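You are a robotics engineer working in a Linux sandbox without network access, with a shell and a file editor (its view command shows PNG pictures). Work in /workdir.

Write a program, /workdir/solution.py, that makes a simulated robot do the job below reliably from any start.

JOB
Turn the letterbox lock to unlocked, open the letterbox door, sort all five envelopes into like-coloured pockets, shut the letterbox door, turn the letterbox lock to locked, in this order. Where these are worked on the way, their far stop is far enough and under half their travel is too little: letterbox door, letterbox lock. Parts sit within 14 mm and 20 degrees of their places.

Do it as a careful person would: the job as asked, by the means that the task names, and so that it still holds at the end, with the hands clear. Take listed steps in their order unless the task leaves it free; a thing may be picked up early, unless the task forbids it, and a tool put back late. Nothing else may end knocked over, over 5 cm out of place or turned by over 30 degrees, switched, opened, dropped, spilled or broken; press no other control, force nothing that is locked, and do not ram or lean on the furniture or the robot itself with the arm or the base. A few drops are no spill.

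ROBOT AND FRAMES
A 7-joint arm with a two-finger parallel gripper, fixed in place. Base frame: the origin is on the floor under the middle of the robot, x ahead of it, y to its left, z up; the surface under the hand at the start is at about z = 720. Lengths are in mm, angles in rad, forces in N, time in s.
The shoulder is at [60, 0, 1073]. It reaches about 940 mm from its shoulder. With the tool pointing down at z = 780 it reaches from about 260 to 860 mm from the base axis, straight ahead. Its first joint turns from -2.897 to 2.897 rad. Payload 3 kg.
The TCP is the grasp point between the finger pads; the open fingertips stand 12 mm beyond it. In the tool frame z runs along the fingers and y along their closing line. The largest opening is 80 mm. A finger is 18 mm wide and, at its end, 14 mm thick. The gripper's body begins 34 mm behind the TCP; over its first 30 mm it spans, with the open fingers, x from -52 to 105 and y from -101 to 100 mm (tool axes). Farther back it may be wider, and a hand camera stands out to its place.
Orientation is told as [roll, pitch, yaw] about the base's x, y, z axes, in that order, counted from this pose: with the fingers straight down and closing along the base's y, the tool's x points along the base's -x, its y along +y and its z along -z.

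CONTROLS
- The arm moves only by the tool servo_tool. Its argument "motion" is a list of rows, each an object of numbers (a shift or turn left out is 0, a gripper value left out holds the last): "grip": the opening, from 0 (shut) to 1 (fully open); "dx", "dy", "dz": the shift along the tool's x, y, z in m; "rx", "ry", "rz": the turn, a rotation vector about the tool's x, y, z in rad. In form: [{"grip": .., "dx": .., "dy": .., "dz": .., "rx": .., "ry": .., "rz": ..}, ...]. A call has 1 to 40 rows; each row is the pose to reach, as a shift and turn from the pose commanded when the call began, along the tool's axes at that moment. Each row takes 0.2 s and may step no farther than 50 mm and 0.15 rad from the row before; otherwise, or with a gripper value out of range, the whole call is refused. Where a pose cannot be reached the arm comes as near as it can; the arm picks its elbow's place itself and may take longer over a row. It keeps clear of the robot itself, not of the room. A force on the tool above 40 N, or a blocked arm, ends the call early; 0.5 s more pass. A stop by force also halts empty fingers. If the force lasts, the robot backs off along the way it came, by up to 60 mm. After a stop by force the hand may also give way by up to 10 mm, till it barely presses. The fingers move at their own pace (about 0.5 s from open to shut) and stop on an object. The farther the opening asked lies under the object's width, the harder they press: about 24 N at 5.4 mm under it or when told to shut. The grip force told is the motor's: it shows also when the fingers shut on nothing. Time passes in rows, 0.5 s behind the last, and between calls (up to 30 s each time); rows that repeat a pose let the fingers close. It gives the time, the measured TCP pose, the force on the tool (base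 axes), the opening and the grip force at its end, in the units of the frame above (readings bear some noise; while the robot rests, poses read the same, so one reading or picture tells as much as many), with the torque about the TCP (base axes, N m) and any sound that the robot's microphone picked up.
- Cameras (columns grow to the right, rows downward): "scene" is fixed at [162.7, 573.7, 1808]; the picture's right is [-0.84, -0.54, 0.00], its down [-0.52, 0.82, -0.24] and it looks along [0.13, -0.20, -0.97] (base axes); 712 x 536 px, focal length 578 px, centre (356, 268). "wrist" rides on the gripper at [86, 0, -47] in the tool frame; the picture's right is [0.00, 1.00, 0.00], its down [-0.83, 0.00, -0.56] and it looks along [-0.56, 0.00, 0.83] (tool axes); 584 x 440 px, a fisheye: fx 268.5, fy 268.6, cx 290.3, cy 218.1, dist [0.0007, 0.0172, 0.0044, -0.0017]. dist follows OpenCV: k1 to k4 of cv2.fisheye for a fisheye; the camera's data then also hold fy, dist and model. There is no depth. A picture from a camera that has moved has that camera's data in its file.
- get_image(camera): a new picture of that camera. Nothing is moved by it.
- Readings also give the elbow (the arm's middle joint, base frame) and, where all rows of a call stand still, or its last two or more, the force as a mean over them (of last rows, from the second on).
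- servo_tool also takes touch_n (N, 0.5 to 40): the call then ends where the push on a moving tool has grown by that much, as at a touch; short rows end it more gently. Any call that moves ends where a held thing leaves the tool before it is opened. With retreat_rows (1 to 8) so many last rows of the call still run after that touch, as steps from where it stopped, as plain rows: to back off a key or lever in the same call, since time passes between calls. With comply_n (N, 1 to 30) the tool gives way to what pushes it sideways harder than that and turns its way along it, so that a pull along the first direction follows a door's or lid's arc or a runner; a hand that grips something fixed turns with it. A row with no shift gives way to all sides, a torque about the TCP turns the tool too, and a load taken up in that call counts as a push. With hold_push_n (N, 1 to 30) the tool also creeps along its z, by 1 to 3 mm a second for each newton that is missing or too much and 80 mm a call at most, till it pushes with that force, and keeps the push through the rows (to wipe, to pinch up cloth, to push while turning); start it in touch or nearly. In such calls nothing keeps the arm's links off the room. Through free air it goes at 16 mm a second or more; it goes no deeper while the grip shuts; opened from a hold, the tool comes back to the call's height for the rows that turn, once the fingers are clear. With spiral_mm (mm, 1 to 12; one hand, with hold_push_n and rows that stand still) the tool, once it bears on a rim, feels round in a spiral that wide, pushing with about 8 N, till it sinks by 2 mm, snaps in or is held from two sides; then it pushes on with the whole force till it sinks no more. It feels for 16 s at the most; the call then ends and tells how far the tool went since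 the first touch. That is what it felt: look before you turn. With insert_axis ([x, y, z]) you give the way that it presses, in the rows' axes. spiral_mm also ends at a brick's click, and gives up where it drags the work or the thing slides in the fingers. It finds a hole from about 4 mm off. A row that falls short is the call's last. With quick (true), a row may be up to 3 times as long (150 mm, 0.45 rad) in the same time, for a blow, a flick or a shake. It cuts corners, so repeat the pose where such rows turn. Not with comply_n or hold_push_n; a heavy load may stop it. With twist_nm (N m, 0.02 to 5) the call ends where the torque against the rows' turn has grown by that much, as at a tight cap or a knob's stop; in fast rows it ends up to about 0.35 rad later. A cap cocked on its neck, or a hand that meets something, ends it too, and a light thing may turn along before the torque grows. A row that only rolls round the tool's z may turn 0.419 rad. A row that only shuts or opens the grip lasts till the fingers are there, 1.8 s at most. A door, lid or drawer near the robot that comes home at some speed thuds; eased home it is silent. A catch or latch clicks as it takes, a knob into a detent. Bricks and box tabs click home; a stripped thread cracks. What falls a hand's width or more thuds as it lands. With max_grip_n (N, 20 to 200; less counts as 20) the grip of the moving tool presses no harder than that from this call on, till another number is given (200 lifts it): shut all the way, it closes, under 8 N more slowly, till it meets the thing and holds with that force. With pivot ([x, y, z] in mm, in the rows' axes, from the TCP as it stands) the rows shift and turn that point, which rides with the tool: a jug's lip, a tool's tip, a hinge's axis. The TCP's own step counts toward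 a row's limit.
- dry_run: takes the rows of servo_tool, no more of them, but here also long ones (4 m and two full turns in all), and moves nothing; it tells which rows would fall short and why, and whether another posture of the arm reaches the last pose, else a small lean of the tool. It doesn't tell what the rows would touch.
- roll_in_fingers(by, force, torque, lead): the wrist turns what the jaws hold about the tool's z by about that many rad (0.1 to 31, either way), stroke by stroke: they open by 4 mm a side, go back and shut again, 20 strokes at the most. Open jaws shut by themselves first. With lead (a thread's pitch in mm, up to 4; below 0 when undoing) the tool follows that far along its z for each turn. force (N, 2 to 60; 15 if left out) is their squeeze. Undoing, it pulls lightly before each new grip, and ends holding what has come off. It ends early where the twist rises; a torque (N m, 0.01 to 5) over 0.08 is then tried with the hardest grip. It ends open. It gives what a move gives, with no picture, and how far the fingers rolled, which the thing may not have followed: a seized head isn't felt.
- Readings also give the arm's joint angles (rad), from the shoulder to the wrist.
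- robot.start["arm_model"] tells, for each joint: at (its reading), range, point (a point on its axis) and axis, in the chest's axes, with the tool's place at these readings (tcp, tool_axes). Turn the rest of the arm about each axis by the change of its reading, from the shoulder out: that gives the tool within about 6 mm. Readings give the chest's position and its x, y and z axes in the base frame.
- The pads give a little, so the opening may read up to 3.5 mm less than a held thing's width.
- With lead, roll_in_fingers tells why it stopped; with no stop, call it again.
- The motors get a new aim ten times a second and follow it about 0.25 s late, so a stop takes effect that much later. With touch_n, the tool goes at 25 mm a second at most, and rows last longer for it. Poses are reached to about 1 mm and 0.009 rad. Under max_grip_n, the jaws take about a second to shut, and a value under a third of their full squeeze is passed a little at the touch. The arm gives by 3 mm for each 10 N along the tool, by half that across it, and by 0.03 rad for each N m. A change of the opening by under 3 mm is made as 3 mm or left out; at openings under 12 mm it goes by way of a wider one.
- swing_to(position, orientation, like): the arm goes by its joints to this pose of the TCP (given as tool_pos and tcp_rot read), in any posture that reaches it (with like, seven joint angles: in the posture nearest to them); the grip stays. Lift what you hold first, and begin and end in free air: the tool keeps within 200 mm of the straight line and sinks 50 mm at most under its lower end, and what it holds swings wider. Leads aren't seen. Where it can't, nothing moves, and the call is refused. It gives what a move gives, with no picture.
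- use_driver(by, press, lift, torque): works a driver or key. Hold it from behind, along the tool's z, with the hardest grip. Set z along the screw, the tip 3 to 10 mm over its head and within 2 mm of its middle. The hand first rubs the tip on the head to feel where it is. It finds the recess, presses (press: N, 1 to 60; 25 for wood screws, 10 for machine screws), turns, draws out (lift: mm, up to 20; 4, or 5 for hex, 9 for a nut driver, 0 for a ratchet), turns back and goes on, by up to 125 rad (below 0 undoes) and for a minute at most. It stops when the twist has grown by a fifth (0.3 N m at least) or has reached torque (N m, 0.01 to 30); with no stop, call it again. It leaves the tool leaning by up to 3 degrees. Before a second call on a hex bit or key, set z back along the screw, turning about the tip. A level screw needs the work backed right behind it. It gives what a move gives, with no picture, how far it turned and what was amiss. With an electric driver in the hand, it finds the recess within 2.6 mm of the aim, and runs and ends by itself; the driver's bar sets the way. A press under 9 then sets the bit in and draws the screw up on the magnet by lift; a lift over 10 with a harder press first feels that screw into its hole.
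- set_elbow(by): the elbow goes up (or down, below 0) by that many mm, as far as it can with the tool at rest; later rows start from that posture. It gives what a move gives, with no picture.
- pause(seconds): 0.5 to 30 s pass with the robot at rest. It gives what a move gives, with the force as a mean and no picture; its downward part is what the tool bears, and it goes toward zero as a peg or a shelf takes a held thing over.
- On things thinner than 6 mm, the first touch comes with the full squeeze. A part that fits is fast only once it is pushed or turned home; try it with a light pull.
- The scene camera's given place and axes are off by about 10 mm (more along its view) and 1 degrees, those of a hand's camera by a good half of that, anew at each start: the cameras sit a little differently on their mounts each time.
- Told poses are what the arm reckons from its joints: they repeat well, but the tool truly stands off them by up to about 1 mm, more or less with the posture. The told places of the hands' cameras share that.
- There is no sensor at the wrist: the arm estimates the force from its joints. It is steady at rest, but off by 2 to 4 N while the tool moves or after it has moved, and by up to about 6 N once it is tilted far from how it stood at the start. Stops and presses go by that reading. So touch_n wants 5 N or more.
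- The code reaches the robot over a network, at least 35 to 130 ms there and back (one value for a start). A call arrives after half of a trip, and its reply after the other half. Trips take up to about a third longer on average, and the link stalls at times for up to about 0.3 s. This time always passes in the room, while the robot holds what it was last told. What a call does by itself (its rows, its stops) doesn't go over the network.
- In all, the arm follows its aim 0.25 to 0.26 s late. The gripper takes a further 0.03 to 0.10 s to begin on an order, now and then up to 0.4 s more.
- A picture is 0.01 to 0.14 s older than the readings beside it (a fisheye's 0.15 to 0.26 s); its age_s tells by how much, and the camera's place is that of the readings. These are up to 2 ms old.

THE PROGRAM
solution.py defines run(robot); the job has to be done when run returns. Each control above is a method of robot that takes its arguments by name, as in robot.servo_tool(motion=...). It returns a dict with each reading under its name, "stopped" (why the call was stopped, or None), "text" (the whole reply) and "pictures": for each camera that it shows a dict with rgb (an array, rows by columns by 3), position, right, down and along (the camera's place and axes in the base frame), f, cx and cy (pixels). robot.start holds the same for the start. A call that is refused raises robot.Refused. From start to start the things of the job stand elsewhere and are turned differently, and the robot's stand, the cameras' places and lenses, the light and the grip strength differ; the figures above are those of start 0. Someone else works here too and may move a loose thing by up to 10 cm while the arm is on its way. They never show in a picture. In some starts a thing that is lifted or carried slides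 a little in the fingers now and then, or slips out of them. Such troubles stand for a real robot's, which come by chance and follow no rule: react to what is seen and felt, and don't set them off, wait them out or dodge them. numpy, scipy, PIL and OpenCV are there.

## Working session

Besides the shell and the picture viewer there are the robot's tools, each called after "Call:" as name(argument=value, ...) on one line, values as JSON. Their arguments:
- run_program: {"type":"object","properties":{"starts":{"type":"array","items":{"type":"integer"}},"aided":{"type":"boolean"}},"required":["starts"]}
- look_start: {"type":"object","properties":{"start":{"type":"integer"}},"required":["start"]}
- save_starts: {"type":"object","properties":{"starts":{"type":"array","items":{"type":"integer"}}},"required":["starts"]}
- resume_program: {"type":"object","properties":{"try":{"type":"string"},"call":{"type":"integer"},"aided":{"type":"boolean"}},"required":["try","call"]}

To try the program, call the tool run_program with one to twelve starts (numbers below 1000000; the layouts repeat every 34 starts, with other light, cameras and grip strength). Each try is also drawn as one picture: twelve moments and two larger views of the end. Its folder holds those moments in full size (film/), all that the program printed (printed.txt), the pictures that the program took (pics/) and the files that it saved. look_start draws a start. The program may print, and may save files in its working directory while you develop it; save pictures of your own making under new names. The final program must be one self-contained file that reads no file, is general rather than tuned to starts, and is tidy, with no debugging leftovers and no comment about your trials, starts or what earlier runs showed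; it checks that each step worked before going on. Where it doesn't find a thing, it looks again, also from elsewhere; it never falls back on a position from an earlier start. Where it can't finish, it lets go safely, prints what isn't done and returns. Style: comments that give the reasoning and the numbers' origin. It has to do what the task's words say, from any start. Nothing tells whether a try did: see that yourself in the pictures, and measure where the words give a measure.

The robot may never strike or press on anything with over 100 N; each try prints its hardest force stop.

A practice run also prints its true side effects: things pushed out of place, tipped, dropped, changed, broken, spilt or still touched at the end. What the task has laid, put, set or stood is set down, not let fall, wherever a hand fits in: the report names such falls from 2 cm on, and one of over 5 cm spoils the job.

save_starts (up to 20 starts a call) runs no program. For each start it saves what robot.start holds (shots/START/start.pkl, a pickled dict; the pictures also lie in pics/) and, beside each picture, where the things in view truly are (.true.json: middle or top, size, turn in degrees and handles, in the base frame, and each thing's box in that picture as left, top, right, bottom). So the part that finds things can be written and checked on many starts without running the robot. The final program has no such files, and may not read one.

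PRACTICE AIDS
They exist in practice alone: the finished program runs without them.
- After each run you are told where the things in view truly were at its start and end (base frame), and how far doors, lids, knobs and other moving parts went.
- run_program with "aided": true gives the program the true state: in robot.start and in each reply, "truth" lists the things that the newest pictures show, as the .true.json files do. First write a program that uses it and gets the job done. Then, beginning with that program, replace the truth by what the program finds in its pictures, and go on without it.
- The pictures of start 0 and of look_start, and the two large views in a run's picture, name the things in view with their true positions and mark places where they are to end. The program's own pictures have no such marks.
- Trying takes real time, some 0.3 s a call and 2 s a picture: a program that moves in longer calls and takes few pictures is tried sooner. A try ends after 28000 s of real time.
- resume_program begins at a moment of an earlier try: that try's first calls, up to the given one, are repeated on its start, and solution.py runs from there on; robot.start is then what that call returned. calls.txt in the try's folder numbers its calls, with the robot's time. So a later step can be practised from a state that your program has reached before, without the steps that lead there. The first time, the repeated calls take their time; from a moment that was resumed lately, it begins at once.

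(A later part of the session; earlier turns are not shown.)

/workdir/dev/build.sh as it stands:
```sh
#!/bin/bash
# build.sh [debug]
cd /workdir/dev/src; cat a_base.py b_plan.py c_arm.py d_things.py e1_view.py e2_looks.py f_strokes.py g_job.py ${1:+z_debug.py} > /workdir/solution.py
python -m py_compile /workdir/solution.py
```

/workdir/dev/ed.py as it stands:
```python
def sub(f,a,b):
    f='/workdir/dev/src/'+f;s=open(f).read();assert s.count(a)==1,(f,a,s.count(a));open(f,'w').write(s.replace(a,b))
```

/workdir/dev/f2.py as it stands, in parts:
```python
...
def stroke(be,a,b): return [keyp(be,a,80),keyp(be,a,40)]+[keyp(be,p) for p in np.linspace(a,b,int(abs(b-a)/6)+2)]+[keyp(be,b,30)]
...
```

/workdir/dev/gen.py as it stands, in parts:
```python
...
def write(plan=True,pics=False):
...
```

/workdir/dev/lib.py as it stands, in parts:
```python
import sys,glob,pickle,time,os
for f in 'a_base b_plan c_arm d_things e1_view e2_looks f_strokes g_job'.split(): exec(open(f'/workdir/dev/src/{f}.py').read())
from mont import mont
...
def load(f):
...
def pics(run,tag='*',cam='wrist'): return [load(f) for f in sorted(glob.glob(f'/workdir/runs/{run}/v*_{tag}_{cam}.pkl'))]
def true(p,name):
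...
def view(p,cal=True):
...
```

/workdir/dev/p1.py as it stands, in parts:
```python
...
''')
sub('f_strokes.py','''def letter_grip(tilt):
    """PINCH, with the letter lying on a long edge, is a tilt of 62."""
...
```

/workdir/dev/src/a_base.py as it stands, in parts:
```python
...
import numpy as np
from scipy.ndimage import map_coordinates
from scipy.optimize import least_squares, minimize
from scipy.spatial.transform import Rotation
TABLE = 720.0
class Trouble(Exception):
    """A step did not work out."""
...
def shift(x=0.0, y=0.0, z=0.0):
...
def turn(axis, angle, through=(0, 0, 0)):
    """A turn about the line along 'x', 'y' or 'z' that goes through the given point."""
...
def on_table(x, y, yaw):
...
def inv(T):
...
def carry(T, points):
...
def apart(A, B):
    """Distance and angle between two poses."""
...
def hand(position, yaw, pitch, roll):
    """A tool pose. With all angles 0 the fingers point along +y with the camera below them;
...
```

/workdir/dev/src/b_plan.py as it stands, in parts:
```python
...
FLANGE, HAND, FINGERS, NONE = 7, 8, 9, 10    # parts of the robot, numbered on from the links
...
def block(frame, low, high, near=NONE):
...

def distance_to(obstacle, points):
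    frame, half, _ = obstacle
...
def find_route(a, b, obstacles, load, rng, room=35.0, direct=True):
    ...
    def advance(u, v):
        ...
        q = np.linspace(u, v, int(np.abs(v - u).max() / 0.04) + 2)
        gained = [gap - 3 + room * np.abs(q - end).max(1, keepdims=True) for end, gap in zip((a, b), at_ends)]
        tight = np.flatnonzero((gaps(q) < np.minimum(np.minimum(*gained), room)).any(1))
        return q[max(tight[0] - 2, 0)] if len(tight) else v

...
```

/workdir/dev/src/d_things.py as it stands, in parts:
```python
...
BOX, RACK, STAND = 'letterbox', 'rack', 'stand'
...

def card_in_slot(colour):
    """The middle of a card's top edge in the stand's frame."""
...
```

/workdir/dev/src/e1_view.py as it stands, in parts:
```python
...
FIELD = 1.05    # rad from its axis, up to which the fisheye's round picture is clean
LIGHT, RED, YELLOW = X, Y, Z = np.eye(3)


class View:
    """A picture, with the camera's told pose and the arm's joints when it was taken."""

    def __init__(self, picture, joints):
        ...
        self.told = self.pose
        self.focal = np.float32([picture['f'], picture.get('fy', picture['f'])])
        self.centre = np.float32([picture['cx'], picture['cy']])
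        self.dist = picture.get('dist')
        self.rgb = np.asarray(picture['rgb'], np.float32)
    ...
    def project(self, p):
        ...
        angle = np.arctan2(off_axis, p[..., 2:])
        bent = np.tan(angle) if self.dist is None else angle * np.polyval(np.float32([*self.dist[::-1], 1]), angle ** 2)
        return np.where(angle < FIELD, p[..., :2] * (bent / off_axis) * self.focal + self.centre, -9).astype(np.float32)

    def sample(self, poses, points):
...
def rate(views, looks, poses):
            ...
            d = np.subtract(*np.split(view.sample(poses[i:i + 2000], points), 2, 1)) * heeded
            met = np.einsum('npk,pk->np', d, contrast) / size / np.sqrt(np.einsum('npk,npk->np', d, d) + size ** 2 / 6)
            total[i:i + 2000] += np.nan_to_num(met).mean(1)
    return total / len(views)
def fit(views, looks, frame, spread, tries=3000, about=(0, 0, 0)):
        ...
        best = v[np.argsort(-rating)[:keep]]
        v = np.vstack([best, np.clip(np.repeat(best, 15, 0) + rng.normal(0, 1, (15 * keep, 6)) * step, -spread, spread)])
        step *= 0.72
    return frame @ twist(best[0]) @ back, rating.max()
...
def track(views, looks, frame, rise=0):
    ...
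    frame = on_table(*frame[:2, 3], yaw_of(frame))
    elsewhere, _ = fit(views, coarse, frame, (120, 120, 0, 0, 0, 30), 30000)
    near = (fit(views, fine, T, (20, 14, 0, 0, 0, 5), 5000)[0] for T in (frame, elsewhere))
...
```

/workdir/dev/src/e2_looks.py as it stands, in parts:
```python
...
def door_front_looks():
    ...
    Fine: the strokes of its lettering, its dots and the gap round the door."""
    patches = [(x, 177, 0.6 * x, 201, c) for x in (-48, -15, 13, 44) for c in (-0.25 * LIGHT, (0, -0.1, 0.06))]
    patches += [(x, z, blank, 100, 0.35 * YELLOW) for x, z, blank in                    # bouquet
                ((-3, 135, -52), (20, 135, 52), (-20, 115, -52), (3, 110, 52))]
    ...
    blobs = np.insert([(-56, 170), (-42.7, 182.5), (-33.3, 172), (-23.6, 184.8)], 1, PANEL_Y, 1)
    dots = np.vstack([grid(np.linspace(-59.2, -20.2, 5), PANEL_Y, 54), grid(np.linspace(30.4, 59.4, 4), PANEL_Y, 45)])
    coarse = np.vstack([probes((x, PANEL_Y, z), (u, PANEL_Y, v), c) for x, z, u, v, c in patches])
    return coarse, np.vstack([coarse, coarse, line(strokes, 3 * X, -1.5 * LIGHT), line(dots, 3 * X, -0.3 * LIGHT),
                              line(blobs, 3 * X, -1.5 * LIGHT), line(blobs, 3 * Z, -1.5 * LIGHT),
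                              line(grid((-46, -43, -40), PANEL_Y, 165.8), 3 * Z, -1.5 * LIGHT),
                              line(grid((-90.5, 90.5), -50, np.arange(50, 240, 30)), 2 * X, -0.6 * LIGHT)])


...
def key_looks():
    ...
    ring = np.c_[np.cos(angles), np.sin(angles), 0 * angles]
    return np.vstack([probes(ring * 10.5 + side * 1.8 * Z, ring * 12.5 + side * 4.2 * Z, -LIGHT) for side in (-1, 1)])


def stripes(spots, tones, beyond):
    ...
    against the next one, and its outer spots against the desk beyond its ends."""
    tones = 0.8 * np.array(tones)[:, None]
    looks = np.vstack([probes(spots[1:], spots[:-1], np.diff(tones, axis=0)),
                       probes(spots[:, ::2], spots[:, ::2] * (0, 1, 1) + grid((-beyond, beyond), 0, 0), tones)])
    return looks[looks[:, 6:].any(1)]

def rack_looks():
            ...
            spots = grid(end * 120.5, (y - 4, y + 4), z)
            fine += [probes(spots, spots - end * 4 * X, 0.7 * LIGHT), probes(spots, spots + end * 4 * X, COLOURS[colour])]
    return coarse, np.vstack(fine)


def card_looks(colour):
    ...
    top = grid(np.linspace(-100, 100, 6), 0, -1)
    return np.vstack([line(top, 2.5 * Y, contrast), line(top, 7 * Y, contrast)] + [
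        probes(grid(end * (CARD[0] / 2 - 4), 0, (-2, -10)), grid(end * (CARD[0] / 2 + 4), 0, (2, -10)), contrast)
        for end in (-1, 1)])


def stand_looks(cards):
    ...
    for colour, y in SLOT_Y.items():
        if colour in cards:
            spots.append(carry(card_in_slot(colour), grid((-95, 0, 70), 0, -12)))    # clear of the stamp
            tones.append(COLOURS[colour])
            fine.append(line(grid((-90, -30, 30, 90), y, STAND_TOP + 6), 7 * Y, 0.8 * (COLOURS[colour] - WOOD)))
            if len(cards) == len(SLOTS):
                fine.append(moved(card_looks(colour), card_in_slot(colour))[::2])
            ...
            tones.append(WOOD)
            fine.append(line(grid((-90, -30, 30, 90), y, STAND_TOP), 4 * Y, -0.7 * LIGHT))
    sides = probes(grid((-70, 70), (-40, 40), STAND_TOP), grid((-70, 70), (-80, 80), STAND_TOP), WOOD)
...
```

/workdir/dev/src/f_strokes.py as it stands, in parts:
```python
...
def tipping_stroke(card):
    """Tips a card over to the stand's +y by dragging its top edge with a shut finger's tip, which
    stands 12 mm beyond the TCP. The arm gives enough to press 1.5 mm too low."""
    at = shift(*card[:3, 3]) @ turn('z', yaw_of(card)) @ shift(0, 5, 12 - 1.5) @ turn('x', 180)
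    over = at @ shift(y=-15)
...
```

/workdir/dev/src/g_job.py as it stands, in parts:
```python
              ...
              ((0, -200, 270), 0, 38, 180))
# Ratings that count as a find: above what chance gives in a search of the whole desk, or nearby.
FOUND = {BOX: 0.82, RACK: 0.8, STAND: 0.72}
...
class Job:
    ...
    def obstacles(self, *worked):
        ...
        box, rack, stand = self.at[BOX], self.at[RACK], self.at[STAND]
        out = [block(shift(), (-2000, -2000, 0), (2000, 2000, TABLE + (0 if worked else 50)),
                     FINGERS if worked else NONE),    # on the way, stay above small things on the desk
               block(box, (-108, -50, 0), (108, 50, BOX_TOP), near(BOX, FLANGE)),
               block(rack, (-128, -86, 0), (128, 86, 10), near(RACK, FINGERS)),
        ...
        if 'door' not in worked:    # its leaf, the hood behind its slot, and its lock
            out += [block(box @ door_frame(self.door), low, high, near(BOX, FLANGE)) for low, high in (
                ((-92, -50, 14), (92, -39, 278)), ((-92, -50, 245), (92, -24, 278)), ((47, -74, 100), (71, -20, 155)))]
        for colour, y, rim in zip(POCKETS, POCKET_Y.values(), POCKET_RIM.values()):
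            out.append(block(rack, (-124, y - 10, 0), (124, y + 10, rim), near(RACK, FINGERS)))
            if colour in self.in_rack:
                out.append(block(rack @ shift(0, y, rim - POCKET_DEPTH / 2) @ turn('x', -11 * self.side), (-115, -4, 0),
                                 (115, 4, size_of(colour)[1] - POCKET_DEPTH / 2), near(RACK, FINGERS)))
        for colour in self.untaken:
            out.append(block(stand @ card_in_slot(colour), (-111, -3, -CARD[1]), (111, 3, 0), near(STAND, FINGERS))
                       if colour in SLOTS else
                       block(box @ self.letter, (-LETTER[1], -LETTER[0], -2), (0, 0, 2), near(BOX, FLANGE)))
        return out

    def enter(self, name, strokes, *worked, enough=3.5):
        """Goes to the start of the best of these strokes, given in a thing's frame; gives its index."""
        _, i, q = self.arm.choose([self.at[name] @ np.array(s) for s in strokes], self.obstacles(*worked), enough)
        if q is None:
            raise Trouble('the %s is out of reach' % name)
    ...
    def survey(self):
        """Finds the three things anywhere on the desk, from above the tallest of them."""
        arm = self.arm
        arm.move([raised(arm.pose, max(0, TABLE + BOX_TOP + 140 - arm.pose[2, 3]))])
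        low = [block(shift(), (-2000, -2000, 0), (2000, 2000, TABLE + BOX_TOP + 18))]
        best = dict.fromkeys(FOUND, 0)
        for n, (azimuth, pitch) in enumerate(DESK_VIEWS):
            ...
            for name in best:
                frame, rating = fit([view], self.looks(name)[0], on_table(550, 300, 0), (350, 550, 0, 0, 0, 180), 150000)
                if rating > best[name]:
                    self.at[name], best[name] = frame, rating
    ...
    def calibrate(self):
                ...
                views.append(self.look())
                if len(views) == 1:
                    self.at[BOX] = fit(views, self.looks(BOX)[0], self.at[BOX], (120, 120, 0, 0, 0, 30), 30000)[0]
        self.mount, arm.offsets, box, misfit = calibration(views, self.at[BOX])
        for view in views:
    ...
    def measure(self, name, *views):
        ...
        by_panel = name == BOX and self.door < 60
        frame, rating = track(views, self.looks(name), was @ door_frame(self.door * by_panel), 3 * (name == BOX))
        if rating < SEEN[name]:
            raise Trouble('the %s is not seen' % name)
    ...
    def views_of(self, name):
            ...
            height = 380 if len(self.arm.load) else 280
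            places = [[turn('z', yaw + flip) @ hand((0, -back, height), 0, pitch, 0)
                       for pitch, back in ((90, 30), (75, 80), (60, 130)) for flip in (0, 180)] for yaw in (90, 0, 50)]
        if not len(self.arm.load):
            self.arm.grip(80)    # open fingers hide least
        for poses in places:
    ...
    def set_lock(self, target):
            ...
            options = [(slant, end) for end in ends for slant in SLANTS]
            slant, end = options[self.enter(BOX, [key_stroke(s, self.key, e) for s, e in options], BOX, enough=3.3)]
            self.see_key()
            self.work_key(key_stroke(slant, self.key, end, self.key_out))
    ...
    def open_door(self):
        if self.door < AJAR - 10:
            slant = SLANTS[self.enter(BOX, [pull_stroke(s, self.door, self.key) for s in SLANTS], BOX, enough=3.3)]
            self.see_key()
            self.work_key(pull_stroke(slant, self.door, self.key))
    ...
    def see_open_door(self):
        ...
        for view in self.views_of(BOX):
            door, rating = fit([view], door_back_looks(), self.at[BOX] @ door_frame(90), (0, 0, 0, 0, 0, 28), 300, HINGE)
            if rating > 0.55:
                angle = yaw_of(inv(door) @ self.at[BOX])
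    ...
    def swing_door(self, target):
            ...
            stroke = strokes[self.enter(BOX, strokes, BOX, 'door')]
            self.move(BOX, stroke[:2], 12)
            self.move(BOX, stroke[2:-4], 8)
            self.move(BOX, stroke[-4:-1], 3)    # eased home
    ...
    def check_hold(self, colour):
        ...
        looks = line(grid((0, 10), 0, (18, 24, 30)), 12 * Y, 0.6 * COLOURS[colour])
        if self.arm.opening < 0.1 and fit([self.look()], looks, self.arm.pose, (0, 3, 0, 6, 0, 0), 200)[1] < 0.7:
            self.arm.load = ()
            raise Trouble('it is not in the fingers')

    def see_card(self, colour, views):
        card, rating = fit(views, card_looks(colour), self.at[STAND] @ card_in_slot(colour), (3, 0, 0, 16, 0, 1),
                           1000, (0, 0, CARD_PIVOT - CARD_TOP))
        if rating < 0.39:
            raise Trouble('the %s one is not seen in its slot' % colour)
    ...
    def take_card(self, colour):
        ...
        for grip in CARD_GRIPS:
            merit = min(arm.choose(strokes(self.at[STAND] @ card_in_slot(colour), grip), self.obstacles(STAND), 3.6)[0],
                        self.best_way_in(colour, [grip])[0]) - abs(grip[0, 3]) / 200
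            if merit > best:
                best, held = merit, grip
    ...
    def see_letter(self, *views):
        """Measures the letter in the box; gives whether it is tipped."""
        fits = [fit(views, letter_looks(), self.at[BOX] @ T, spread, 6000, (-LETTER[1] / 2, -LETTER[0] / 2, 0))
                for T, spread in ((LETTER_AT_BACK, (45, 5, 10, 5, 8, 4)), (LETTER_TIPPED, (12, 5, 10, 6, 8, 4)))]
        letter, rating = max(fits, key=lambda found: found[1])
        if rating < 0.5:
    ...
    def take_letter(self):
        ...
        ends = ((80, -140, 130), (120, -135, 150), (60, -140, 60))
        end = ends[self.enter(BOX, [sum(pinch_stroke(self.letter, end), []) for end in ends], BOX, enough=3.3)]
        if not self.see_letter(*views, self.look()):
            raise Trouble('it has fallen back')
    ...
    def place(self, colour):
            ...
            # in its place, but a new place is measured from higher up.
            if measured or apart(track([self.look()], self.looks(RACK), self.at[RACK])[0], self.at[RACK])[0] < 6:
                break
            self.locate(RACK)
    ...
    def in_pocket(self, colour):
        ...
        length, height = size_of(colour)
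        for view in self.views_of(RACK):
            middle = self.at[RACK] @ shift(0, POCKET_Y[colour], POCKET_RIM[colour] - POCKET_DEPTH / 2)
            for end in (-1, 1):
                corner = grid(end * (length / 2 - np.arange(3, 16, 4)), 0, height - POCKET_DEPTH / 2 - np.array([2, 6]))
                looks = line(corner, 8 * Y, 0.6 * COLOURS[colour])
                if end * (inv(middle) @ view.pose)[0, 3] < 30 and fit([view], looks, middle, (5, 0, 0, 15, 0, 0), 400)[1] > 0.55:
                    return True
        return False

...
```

```bash
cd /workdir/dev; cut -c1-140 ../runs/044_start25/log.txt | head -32
```

```text
look v00_takecard-locate-viewsof t300 op79.4 box[489.0, 602.0, 866.0] -32.0 0 door 112.0 lock 87.9
  measure stand q0.47 moved 2.7 err[-1.3 -2.8  0. ] -0.5 door 112.0
  enter take_card 0
look v01_takecard t305 op14.7 box[489.0, 602.0, 866.0] -32.0 0 door 112.0 lock 87.9
  measure stand q0.60 moved 1.3 err[-0.9 -1.7  0. ] -0.5 door 112.0
  fit see_card 0.58
  fit see_card 0.66
  enter take_card.part_cards 0
TROUBLE take_card part_cards the purple and the teal one lean together 0.66
look v02_takecard-locate-viewsof t322 op80.1 box[489.0, 602.0, 866.0] -32.0 0 door 112.0 lock 87.9
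  measure stand q0.50 moved 0.4 err[-0.2 -3.2  0. ] 0.6 door 112.0
  enter take_card 0
look v03_takecard t327 op15.0 box[489.0, 602.0, 866.0] -32.0 0 door 112.0 lock 87.9
  measure stand q0.61 moved 2.3 err[-1.  -1.5  0. ] 0.3 door 112.0
  fit see_card 0.63
  fit see_card 0.67
  enter take_card.part_cards 0
TROUBLE take_card part_cards the purple and the teal one lean together 0.67
look v04_takecard-locate-viewsof t345 op80.1 box[489.0, 602.0, 866.0] -32.0 0 door 112.0 lock 87.9
  measure stand q0.56 moved 2.5 err[ 0.1 -0.9  0. ] -0.5 door 112.0
  enter take_card 0
look v05_takecard t350 op14.7 box[489.0, 602.0, 866.0] -32.0 0 door 112.0 lock 87.9
  measure stand q0.60 moved 0.4 err[-0.3 -0.8  0. ] -0.5 door 112.0
  fit see_card 0.67
  fit see_card 0.67
  fit see_card 0.67
  way purple 3.7 (0, (0, 7, 0))
  enter place 0
look v06_place t371 op1.8 box[489.0, 602.0, 866.0] -32.0 0 door 112.0 lock 87.9
  placetrack 0.45 [4.1 0.1]
STOP place.move.f stopped in row 10: the force on the tool changed by as much as was asked; the commanded pose now lie [2.2, -1.3, 1.4] [679
look v07_inpocket-viewsof t389 op79.4 box[489.0, 602.0, 866.0] -32.0 0 door 112.0 lock 87.9
```

```bash
cd /workdir/dev; cat > d6.py <<'E'
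exec(open('lib.py').read())
for f in sorted(glob.glob(f'/workdir/runs/{sys.argv[1]}/v*_takecard*_wrist.pkl')):
    p=pickle.load(open(f,'rb'));S=true(p,'letter stand')
    print(f.split('/')[-1][:3],'/'.join('%.0f'%(carry(inv(S),p['truth'][c+' envelope']['centre'])[1]-SLOT_Y[c]) for c in SLOTS if c in p['untaken']),S[:2,3],end=' | ')
P=pics(sys.argv[1],'takecard*')
for a,b in((0,1),(2,3)):
    V=[view(P[a]),view(P[b])];F=track(V,stand_looks(['purple','teal','orange']),P[b]['at'][STAND])[0]
    print([(inv(F)@fit(V,card_looks(c),F@card_in_slot(c),(3,0,0,16,0,1),1000,(0,0,CARD_PIVOT-CARD_TOP))[0])[:3,3] for c in('purple','teal')])
E
python d6.py 044_start25
```

```text
v00 4/-1/4 [520. 147.] | v01 4/-1/4 [520. 147.] | v02 4/-1/4 [521. 148.] | v03 4/-1/4 [521. 148.] | v04 3/4/3 [522. 149.] | v05 3/4/3 [522. 149.] | v08 4/3 [522. 149.] | v09 4/3 [522. 149.] | [array([  1.6, -38.9, 115.6]), array([ -1.6, -16.7, 116. ])]
[array([ -0.1, -39.2, 115.6]), array([ -2.3, -17.1, 116. ])]
```

```bash
cd /workdir/dev; python - <<'E'
from ed import sub
sub('f_strokes.py','shift(0, 5, 12 - 1.5)','shift(0, 5, 12 - 2.5)')
sub('f_strokes.py','to press 1.5 mm too low','to press 2.5 mm too low')
E
python mkres.py 041_start25 22 "print(j.attempt(j.take_card,'purple'))"; ./xb.sh xa.py
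```

```text
(no output)
```

Call:
resume_program(try="041_start25", call=171, aided=true)

```text
start 25: the program ran to its end; ended at 341 s after 30 calls; force stops 0; side effects: post purple is still touched; picture: runs/045_start25/film.png
truly, at the start (base frame, mm): letterbox door middle [467.0, 564.0, 858.0], turned to 0.0 degrees (shut 0.0, open 112.0); sorting rack middle [679.0, 372.0, 776.0], turned -166.0 degrees; red envelope middle [536.0, 158.0, 781.0], turned -56.0 degrees; purple envelope middle [483.0, 123.0, 781.0], turned -56.0 degrees; orange envelope middle [563.0, 176.0, 781.0], turned -56.0 degrees; teal envelope middle [509.0, 140.0, 781.0], turned -56.0 degrees; black key middle [512.0, 526.0, 863.0], turned 59.0 degrees; letterbox middle [490.0, 602.0, 866.0], turned -31.0 degrees; letter stand middle [520.0, 147.0, 738.0], turned -56.0 degrees
truly, at the end (base frame, mm): letterbox lock middle [279.0, 516.0, 855.0], turned to 87.9 degrees (shut 0.0, open 90.0); letterbox door middle [323.0, 557.0, 858.0], turned to 112.0 degrees (shut 0.0, open 112.0); sorting rack middle [679.0, 372.0, 776.0], turned -166.0 degrees; brown envelope middle [499.0, 604.0, 832.0], turned -122.0 degrees; red envelope middle [673.0, 388.0, 796.0], turned -166.0 degrees; purple envelope middle [481.0, 122.0, 931.0], turned -57.0 degrees; orange envelope middle [564.0, 177.0, 781.0], turned -57.0 degrees; teal envelope middle [511.0, 142.0, 781.0], turned -57.0 degrees; letter stand middle [521.0, 149.0, 738.0], turned -57.0 degrees; rubber stamp middle [778.0, 120.0, 759.0], turned -57.0 degrees
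truly, parts that move: letterbox door turns from 0 (shut) to 112 (open) degrees: 0 at the start, 0 to 112 on the way, 112 at the end; letterbox lock turns from 0 (shut) to 90 (open) degrees: 87.9 at the start, 87.9 to 87.9 on the way, 87.9 at the end
None
```

```bash
cd /workdir/dev; sed -i '/^P=pics/,$d' d6.py; python d6.py 045_start25; grep "TROUBLE\|STOP" ../runs/045_start25/log.txt; grep -n get_image ../runs/041_start26/calls.txt | sed -n '20,28p' | tr '\n' ' '; ls ../runs/041_start26/*.pkl | sed -n '22,30p'
```

```text
v00 4/-1/4 [520. 147.] | v01 4/-1/4 [520. 147.] | v02 3/4/3 [521. 149.] | v03 3/4/3 [521. 149.] | TROUBLE take_card part_cards the purple and the teal one lean together 0.66
147:147 244.5 s get_image 151:151 250.3 s get_image 160:160 266.9 s get_image 175:175 292.8 s get_image 184:184 305.5 s get_image 189:189 312.0 s get_image 193:193 316.8 s get_image 198:198 322.7 s get_image 203:203 329.1 s get_image ../runs/041_start26/v21_place_wrist.pkl
../runs/041_start26/v22_inpocket-viewsof_wrist.pkl
../runs/041_start26/v23_takecard-locate-viewsof_wrist.pkl
../runs/041_start26/v24_takecard-locate-viewsof_wrist.pkl
../runs/041_start26/v25_takecard-locate-viewsof_wrist.pkl
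../runs/041_start26/v26_takecard-locate-viewsof_wrist.pkl
../runs/041_start26/v27_takecard-locate-viewsof_wrist.pkl
../runs/041_start26/v28_takecard-locate-viewsof_wrist.pkl
../runs/041_start26/v29_takecard-locate-viewsof_wrist.pkl
```

```bash
cd /workdir/dev; ./build.sh; python -m pyflakes ../solution.py 2>&1 | head; python -m pycodestyle --version 2>&1 | head -1; awk 'length>105{print FNR": "length}' ../solution.py | tr '\n' ' '; python - <<'E'
import ast,re,collections
s=open('/workdir/solution.py').read();t=ast.parse(s)
names=collections.Counter(re.findall(r'[A-Za-z_]\w*',re.sub(r'#.*|""".*?"""','',s,flags=0)))
print('\nonce:',[n.id for n in ast.walk(t) if isinstance(n,ast.Name) and isinstance(n.ctx,ast.Store) and names[n.id]==1],[n.name for n in ast.walk(t) if isinstance(n,ast.FunctionDef) and names[n.name]==1],[a.name for n in ast.walk(t) if isinstance(n,(ast.Import,ast.ImportFrom)) for a in n.names if names[a.asname or a.name]==1])
E
python - <<'E'
import pickle,glob
for f in sorted(glob.glob('/workdir/runs/043_start59/v*.pkl'))[:23]:
    p=pickle.load(open(f,'rb'));print(f.split('/')[-1][:14],p['truth'].get('sorting rack',{}).get('centre'),end=' ')
E
```

```text
python3.13: No module named pyflakes
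python3.13: No module named pycodestyle
257: 110 507: 120 508: 120 536: 107 548: 109 576: 108 588: 119 605: 121 652: 111 656: 106 661: 118 663: 114 666: 107 670: 106 698: 118 706: 112 719: 122 728: 113 742: 112 899: 108 900: 113 905: 108 915: 106 916: 106 952: 119 956: 120 959: 115 961: 108 966: 114 1002: 121 1021: 114 1039: 113 1045: 106 1064: 119 1119: 116 1127: 115 1139: 121 1152: 108 1170: 113 1175: 113 1202: 120 1230: 111 1231: 113 1252: 111 1273: 106 1334: 113 1362: 120 1364: 129 1427: 106 
once: [] [] ['map_coordinates', 'minimize']
v00_survey_wri [679.0, 372.0, 776.0] v01_survey_wri [679.0, 372.0, 776.0] v02_calibrate_ [679.0, 372.0, 776.0] v03_calibrate_ [679.0, 372.0, 776.0] v04_calibrate_ [679.0, 372.0, 776.0] v05_calibrate_ [679.0, 372.0, 776.0] v06_calibrate_ [679.0, 372.0, 776.0] v07_calibrate_ [679.0, 372.0, 776.0] v08_calibrate_ [679.0, 372.0, 776.0] v09_calibrate_ [679.0, 372.0, 776.0] v10_locate-vie [679.0, 372.0, 776.0] v11_locate-vie [679.0, 372.0, 776.0] v12_setlock-lo [679.0, 372.0, 776.0] v13_setlock-se [679.0, 372.0, 776.0] v14_setlock-se [679.0, 372.0, 776.0] v15_setlock-lo [679.0, 372.0, 776.0] v16_opendoor-s [714.0, 310.0, 776.0] v17_opendoor-s [714.0, 310.0, 776.0] v18_opendoor-s [714.0, 310.0, 776.0] v19_takecard-l [714.0, 310.0, 776.0] v20_takecard_w [714.0, 310.0, 776.0] v21_place_wris [714.0, 310.0, 776.0] v22_place-loca [714.0, 310.0, 776.0] 
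```

```bash
cd /workdir/dev; cat > p1.py <<'E'
from ed import sub
import re
sub('a_base.py','from scipy.ndimage import map_coordinates\nfrom scipy.optimize import least_squares, minimize','from scipy.optimize import least_squares')
sub('b_plan.py','''        gained = [gap - 3 + room * np.abs(q - end).max(1, keepdims=True) for end, gap in zip((a, b), at_ends)]
''','''        gained = [gap - 3 + room * np.abs(q - end).max(1, keepdims=True)
                  for end, gap in zip((a, b), at_ends)]
''')
sub('e1_view.py','''        bent = np.tan(angle) if self.dist is None else angle * np.polyval(np.float32([*self.dist[::-1], 1]), angle ** 2)
        return np.where(angle < FIELD, p[..., :2] * (bent / off_axis) * self.focal + self.centre, -9).astype(np.float32)
''','''        bent = angle * np.polyval(np.float32([*self.dist[::-1], 1]), angle ** 2)
        pixels = p[..., :2] * (bent / off_axis) * self.focal + self.centre
        return np.where(angle < FIELD, pixels, -9).astype(np.float32)
''')
sub('e1_view.py','''"""A picture, with the camera's told pose''','''"""A wrist picture, with the camera's told pose''')
sub('e1_view.py',"picture.get('fy', picture['f'])","picture['fy']")
sub('e1_view.py',"picture.get('dist')","picture['dist']")
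sub('e1_view.py','''            met = np.einsum('npk,pk->np', d, contrast) / size / np.sqrt(np.einsum('npk,npk->np', d, d) + size ** 2 / 6)
''','''            # The cosine between the difference seen and the one expected, less where that is faint.
            met = np.einsum('npk,pk->np', d, contrast) / size
            met /= np.sqrt(np.einsum('npk,npk->np', d, d) + size ** 2 / 6)
''')
sub('e1_view.py','''        v = np.vstack([best, np.clip(np.repeat(best, 15, 0) + rng.normal(0, 1, (15 * keep, 6)) * step, -spread, spread)])
''','''        bred = np.repeat(best, 15, 0) + rng.normal(0, 1, (15 * keep, 6)) * step
        v = np.vstack([best, np.clip(bred, -spread, spread)])
''')
sub('e2_looks.py','''    patches = [(x, 177, 0.6 * x, 201, c) for x in (-48, -15, 13, 44) for c in (-0.25 * LIGHT, (0, -0.1, 0.06))]
''','''    patches = [(x, 177, 0.6 * x, 201, c) for x in (-48, -15, 13, 44)                    # lettering
               for c in (-0.25 * LIGHT, (0, -0.1, 0.06))]
''')
sub('e2_looks.py','''    dots = np.vstack([grid(np.linspace(-59.2, -20.2, 5), PANEL_Y, 54), grid(np.linspace(30.4, 59.4, 4), PANEL_Y, 45)])
''','''    dots = np.vstack([grid(np.linspace(-59.2, -20.2, 5), PANEL_Y, 54),
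                      grid(np.linspace(30.4, 59.4, 4), PANEL_Y, 45)])
''')
sub('e2_looks.py','''    return coarse, np.vstack([coarse, coarse, line(strokes, 3 * X, -1.5 * LIGHT), line(dots, 3 * X, -0.3 * LIGHT),
                              line(blobs, 3 * X, -1.5 * LIGHT), line(blobs, 3 * Z, -1.5 * LIGHT),
                              line(grid((-46, -43, -40), PANEL_Y, 165.8), 3 * Z, -1.5 * LIGHT),
                              line(grid((-90.5, 90.5), -50, np.arange(50, 240, 30)), 2 * X, -0.6 * LIGHT)])
''','''    fine = [coarse, coarse, line(strokes, 3 * X, -1.5 * LIGHT), line(dots, 3 * X, -0.3 * LIGHT),
            line(blobs, 3 * X, -1.5 * LIGHT), line(blobs, 3 * Z, -1.5 * LIGHT),
            line(grid((-46, -43, -40), PANEL_Y, 165.8), 3 * Z, -1.5 * LIGHT),
            line(grid((-90.5, 90.5), -50, np.arange(50, 240, 30)), 2 * X, -0.6 * LIGHT)]
    return coarse, np.vstack(fine)
''')
sub('e2_looks.py','''    return np.vstack([probes(ring * 10.5 + side * 1.8 * Z, ring * 12.5 + side * 4.2 * Z, -LIGHT) for side in (-1, 1)])
''','''    return np.vstack([probes(ring * 10.5 + side * 1.8 * Z, ring * 12.5 + side * 4.2 * Z, -LIGHT)
                      for side in (-1, 1)])
''')
sub('e2_looks.py','''    tones = 0.8 * np.array(tones)[:, None]
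    looks = np.vstack([probes(spots[1:], spots[:-1], np.diff(tones, axis=0)),
                       probes(spots[:, ::2], spots[:, ::2] * (0, 1, 1) + grid((-beyond, beyond), 0, 0), tones)])
''','''    tones, outer = 0.8 * np.array(tones)[:, None], spots[:, ::2]
    looks = np.vstack([probes(spots[1:], spots[:-1], np.diff(tones, axis=0)),
                       probes(outer, outer * (0, 1, 1) + grid((-beyond, beyond), 0, 0), tones)])
''')
sub('e2_looks.py','''            fine += [probes(spots, spots - end * 4 * X, 0.7 * LIGHT), probes(spots, spots + end * 4 * X, COLOURS[colour])]
''','''            fine += [probes(spots, spots - end * 4 * X, 0.7 * LIGHT),
                     probes(spots, spots + end * 4 * X, COLOURS[colour])]
''')
sub('e2_looks.py','''    return np.vstack([line(top, 2.5 * Y, contrast), line(top, 7 * Y, contrast)] + [
        probes(grid(end * (CARD[0] / 2 - 4), 0, (-2, -10)), grid(end * (CARD[0] / 2 + 4), 0, (2, -10)), contrast)
        for end in (-1, 1)])
''','''    within, beyond = (np.array([-1, 1]) * (CARD[0] / 2 + by) for by in (-4, 4))
    return np.vstack([line(top, 2.5 * Y, contrast), line(top, 7 * Y, contrast),
                      probes(grid(within, 0, (-2, -10)), grid(beyond, 0, (2, -10)), contrast)])
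''')
sub('e2_looks.py','''            fine.append(line(grid((-90, -30, 30, 90), y, STAND_TOP + 6), 7 * Y, 0.8 * (COLOURS[colour] - WOOD)))
''','''            fine.append(line(slot + 6 * Z, 7 * Y, 0.8 * (COLOURS[colour] - WOOD)))
''')
sub('e2_looks.py','''line(grid((-90, -30, 30, 90), y, STAND_TOP), 4 * Y''','''line(slot, 4 * Y''')
sub('e2_looks.py','''        if colour in cards:
''','''        slot = grid((-90, -30, 30, 90), y, STAND_TOP)
        if colour in cards:
''')
sub('g_job.py','''        out = [block(shift(), (-2000, -2000, 0), (2000, 2000, TABLE + (0 if worked else 50)),
                     FINGERS if worked else NONE),    # on the way, stay above small things on the desk
''','''        # On the way the hand stays above the small things on the desk.
        out = [all_below(TABLE, FINGERS) if worked else all_below(TABLE + 50),
''')
sub('b_plan.py','''def distance_to(''','''def all_below(z, near=NONE):
    return block(shift(), (-2000, -2000, 0), (2000, 2000, z), near)


def distance_to(''')
sub('g_job.py','''[block(shift(), (-2000, -2000, 0), (2000, 2000, TABLE + BOX_TOP + 18))]''','''[all_below(TABLE + BOX_TOP + 18)]''')
sub('g_job.py','''            out += [block(box @ door_frame(self.door), low, high, near(BOX, FLANGE)) for low, high in (
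                ((-92, -50, 14), (92, -39, 278)), ((-92, -50, 245), (92, -24, 278)), ((47, -74, 100), (71, -20, 155)))]
''','''            out += [block(box @ door_frame(self.door), low, high, near(BOX, FLANGE))
                    for low, high in (((-92, -50, 14), (92, -39, 278)), ((-92, -50, 245), (92, -24, 278)),
                                      ((47, -74, 100), (71, -20, 155)))]
''')
sub('g_job.py','''                out.append(block(rack @ shift(0, y, rim - POCKET_DEPTH / 2) @ turn('x', -11 * self.side), (-115, -4, 0),
                                 (115, 4, size_of(colour)[1] - POCKET_DEPTH / 2), near(RACK, FINGERS)))
        for colour in self.untaken:
            out.append(block(stand @ card_in_slot(colour), (-111, -3, -CARD[1]), (111, 3, 0), near(STAND, FINGERS))
                       if colour in SLOTS else
                       block(box @ self.letter, (-LETTER[1], -LETTER[0], -2), (0, 0, 2), near(BOX, FLANGE)))
''','''                # From wall to wall of its pocket, an envelope leans by 11 degrees.
                leaning = rack @ pocket_middle(colour) @ turn('x', -11 * self.side)
                top = size_of(colour)[1] - POCKET_DEPTH / 2
                out.append(block(leaning, (-115, -4, 0), (115, 4, top), near(RACK, FINGERS)))
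        for colour in self.untaken:
            if colour in SLOTS:
                card = stand @ card_in_slot(colour)
                out.append(block(card, (-111, -3, -CARD[1]), (111, 3, 0), near(STAND, FINGERS)))
            else:
                letter = box @ self.letter
                out.append(block(letter, (-LETTER[1], -LETTER[0], -2), (0, 0, 2), near(BOX, FLANGE)))
''')
sub('d_things.py','''def card_in_slot(colour):''','''def pocket_middle(colour):
    return shift(0, POCKET_Y[colour], POCKET_RIM[colour] - POCKET_DEPTH / 2)


def card_in_slot(colour):''')
sub('g_job.py','''        _, i, q = self.arm.choose([self.at[name] @ np.array(s) for s in strokes], self.obstacles(*worked), enough)
''','''        paths = [self.at[name] @ np.array(stroke) for stroke in strokes]
        _, i, q = self.arm.choose(paths, self.obstacles(*worked), enough)
''')
sub('g_job.py','''                frame, rating = fit([view], self.looks(name)[0], on_table(550, 300, 0), (350, 550, 0, 0, 0, 180), 150000)
''','''                frame, rating = fit([view], self.looks(name)[0], *WITHIN_REACH, 150000)
''')
sub('g_job.py','''# Ratings that count''','''# The part of the desk that the arm can work on, as a middle and a spread for fit.
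WITHIN_REACH = on_table(550, 300, 0), (350, 550, 0, 0, 0, 180)
# Ratings that count''')
sub('g_job.py','''                if len(views) == 1:
                    self.at[BOX] = fit(views, self.looks(BOX)[0], self.at[BOX], (120, 120, 0, 0, 0, 30), 30000)[0]
''','''                if len(views) == 1:
                    self.at[BOX] = fit(views, self.looks(BOX)[0], self.at[BOX], MOVED, 30000)[0]
''')
sub('e1_view.py','''frame, (120, 120, 0, 0, 0, 30), 30000)''','''frame, MOVED, 30000)''')
sub('e1_view.py','''LIGHT, RED, YELLOW = X, Y, Z = np.eye(3)
''','''LIGHT, RED, YELLOW = X, Y, Z = np.eye(3)
MOVED = (120, 120, 0, 0, 0, 30)    # how far to search for a thing that someone may have moved
''')
sub('g_job.py','''        frame, rating = track(views, self.looks(name), was @ door_frame(self.door * by_panel), 3 * (name == BOX))
''','''        expected = was @ door_frame(self.door) if by_panel else was
        frame, rating = track(views, self.looks(name), expected, 3 if name == BOX else 0)
''')
sub('g_job.py','''            places = [[turn('z', yaw + flip) @ hand((0, -back, height), 0, pitch, 0)
                       for pitch, back in ((90, 30), (75, 80), (60, 130)) for flip in (0, 180)] for yaw in (90, 0, 50)]
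''','''            places = [[turn('z', yaw + flip) @ hand((0, -back, height), 0, pitch, 0)
                       for pitch, back in ((90, 30), (75, 80), (60, 130)) for flip in (0, 180)]
                      for yaw in (90, 0, 50)]
''')
sub('g_job.py','''            slant, end = options[self.enter(BOX, [key_stroke(s, self.key, e) for s, e in options], BOX, enough=3.3)]
''','''            strokes = [key_stroke(slant, self.key, end) for slant, end in options]
            slant, end = options[self.enter(BOX, strokes, BOX, enough=3.3)]
''')
sub('g_job.py','''            slant = SLANTS[self.enter(BOX, [pull_stroke(s, self.door, self.key) for s in SLANTS], BOX, enough=3.3)]
''','''            strokes = [pull_stroke(slant, self.door, self.key) for slant in SLANTS]
            slant = SLANTS[self.enter(BOX, strokes, BOX, enough=3.3)]
''')
sub('g_job.py','''            door, rating = fit([view], door_back_looks(), self.at[BOX] @ door_frame(90), (0, 0, 0, 0, 0, 28), 300, HINGE)
''','''            square = self.at[BOX] @ door_frame(90)
            door, rating = fit([view], door_back_looks(), square, (0, 0, 0, 0, 0, 28), 300, HINGE)
''')
sub('g_job.py','''            self.move(BOX, stroke[:2], 12)
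            self.move(BOX, stroke[2:-4], 8)''','''            if self.move(BOX, stroke[:2], 12, touch_n=12):
                raise Trouble('the fingers came down on something')
            self.move(BOX, stroke[2:-4], 8)''')
sub('g_job.py','''        if self.arm.opening < 0.1 and fit([self.look()], looks, self.arm.pose, (0, 3, 0, 6, 0, 0), 200)[1] < 0.7:
            self.arm.load = ()
''','''        arm = self.arm
        if arm.opening < 0.1 and fit([self.look()], looks, arm.pose, (0, 3, 0, 6, 0, 0), 200)[1] < 0.7:
            arm.load = ()
''')
sub('g_job.py','''        card, rating = fit(views, card_looks(colour), self.at[STAND] @ card_in_slot(colour), (3, 0, 0, 16, 0, 1),
                           1000, (0, 0, CARD_PIVOT - CARD_TOP))
''','''        """Measures how a card leans in its slot."""
        card, rating = fit(views, card_looks(colour), self.at[STAND] @ card_in_slot(colour),
                           (3, 0, 0, 16, 0, 1), 1000, (0, 0, CARD_PIVOT - CARD_TOP))
''')
sub('g_job.py','''            merit = min(arm.choose(strokes(self.at[STAND] @ card_in_slot(colour), grip), self.obstacles(STAND), 3.6)[0],
                        self.best_way_in(colour, [grip])[0]) - abs(grip[0, 3]) / 200
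''','''            draws = strokes(self.at[STAND] @ card_in_slot(colour), grip)
            merit = min(arm.choose(draws, self.obstacles(STAND), 3.6)[0], self.best_way_in(colour, [grip])[0])
            merit -= abs(grip[0, 3]) / 200
''')
sub('g_job.py','''        fits = [fit(views, letter_looks(), self.at[BOX] @ T, spread, 6000, (-LETTER[1] / 2, -LETTER[0] / 2, 0))
                for T, spread in ((LETTER_AT_BACK, (45, 5, 10, 5, 8, 4)), (LETTER_TIPPED, (12, 5, 10, 6, 8, 4)))]
''','''        middle = (-LETTER[1] / 2, -LETTER[0] / 2, 0)
        fits = [fit(views, letter_looks(), self.at[BOX] @ T, spread, 6000, middle) for T, spread in (
            (LETTER_AT_BACK, (45, 5, 10, 5, 8, 4)), (LETTER_TIPPED, (12, 5, 10, 6, 8, 4)))]
''')
sub('g_job.py','''        end = ends[self.enter(BOX, [sum(pinch_stroke(self.letter, end), []) for end in ends], BOX, enough=3.3)]
''','''        strokes = [sum(pinch_stroke(self.letter, end), []) for end in ends]
        end = ends[self.enter(BOX, strokes, BOX, enough=3.3)]
''')
sub('g_job.py','''            if measured or apart(track([self.look()], self.looks(RACK), self.at[RACK])[0], self.at[RACK])[0] < 6:
''','''            rack = self.at[RACK]
            if measured or apart(track([self.look()], self.looks(RACK), rack)[0], rack)[0] < 6:
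''')
sub('g_job.py','''        for view in self.views_of(RACK):
            middle = self.at[RACK] @ shift(0, POCKET_Y[colour], POCKET_RIM[colour] - POCKET_DEPTH / 2)
            for end in (-1, 1):
                corner = grid(end * (length / 2 - np.arange(3, 16, 4)), 0, height - POCKET_DEPTH / 2 - np.array([2, 6]))
                looks = line(corner, 8 * Y, 0.6 * COLOURS[colour])
                if end * (inv(middle) @ view.pose)[0, 3] < 30 and fit([view], looks, middle, (5, 0, 0, 15, 0, 0), 400)[1] > 0.55:
                    return True
''','''        top = height - POCKET_DEPTH / 2
        for view in self.views_of(RACK):
            middle = self.at[RACK] @ pocket_middle(colour)
            for end in (-1, 1):
                corner = grid(end * (length / 2 - np.arange(3, 16, 4)), 0, (top - 2, top - 6))
                looks = line(corner, 8 * Y, 0.6 * COLOURS[colour])
                far = end * (inv(middle) @ view.pose)[0, 3] < 30
                if far and fit([view], looks, middle, (5, 0, 0, 15, 0, 0), 400)[1] > 0.55:
                    return True
''')
E
python p1.py
# even spacing between the parts
python - <<'E'
import re
for f in 'a_base b_plan c_arm d_things e1_view e2_looks f_strokes g_job'.split():
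    p=f'/workdir/dev/src/{f}.py';s=open(p).read().strip('\n')+'\n'
    s=re.sub(r'\n{4,}','\n\n\n',s)
    open(p,'w').write(s if f=='a_base' else '\n\n'+s)
E
./build.sh; awk 'length>110{print FNR": "$0}' ../solution.py; wc -l ../solution.py; sed -n '/^# -* the job/,$p' ../solution.py | head -30
```

```text
920:                 @ shift(forward, 0, middle - sunk) @ turn('y', dip, (length / 2, 0, 0)) @ shift(z=height) @ held)
1479 ../solution.py
# ------------------------------------------------------------------ the job

# Where to look from: for the whole desk azimuth and pitch, for the letterbox a pose of the hand.
DESK_VIEWS = ((50, 72), (10, 78), (30, 90), (70, 72), (-20, 78), (35, 62))
FRONT_VIEWS = (((10, -170, 245), 0, 52, 0), ((70, -165, 245), 25, 52, 0), ((20, -220, 290), 5, 52, 0))
# The calibration needs the door seen with the wrist turned every way.
DOOR_VIEWS = (((90, -150, 240), 35, 52, 0), ((20, -170, 250), -20, 45, -75), ((0, -140, 230), 0, 50, -40),
              ((-90, -150, 240), -35, 52, 0), ((0, -140, 230), 0, 50, 40), ((-20, -170, 250), 20, 45, 75),
              ((0, -200, 270), 0, 38, 180))
# The part of the desk that the arm can work on, as a middle and a spread for fit.
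WITHIN_REACH = on_table(550, 300, 0), (350, 550, 0, 0, 0, 180)
# Ratings that count as a find: above what chance gives in a search of the whole desk, or nearby.
FOUND = {BOX: 0.82, RACK: 0.8, STAND: 0.72}
SEEN = {BOX: 0.49, RACK: 0.29, STAND: 0.31}
LETTER_TILTS = (20, 0, 35, 48)
CARD_GRIPS = [edge_grip(along, GRIP_DEPTH, 0) for along in (0, -45, 45, -85, 85)]


class Job:
    def __init__(self, robot):
        self.robot, self.arm = robot, Arm(robot)
        self.mount = np.eye(4)           # from the wrist camera's told pose to its true one
        self.at = {}                     # the frames of the letterbox, the rack and the stand
        self.door, self.key, self.key_out = 0.0, LOCKED, 0.0
        self.letter = LETTER_AT_BACK     # in the letterbox's frame
        self.untaken = list(POCKETS)     # envelopes that are still in the stand or the letterbox
        self.in_rack = []
        self.side = None                 # the way that the envelopes are to lean in the rack
        self.held = None                 # the hand in the frame of the held envelope's top edge
```

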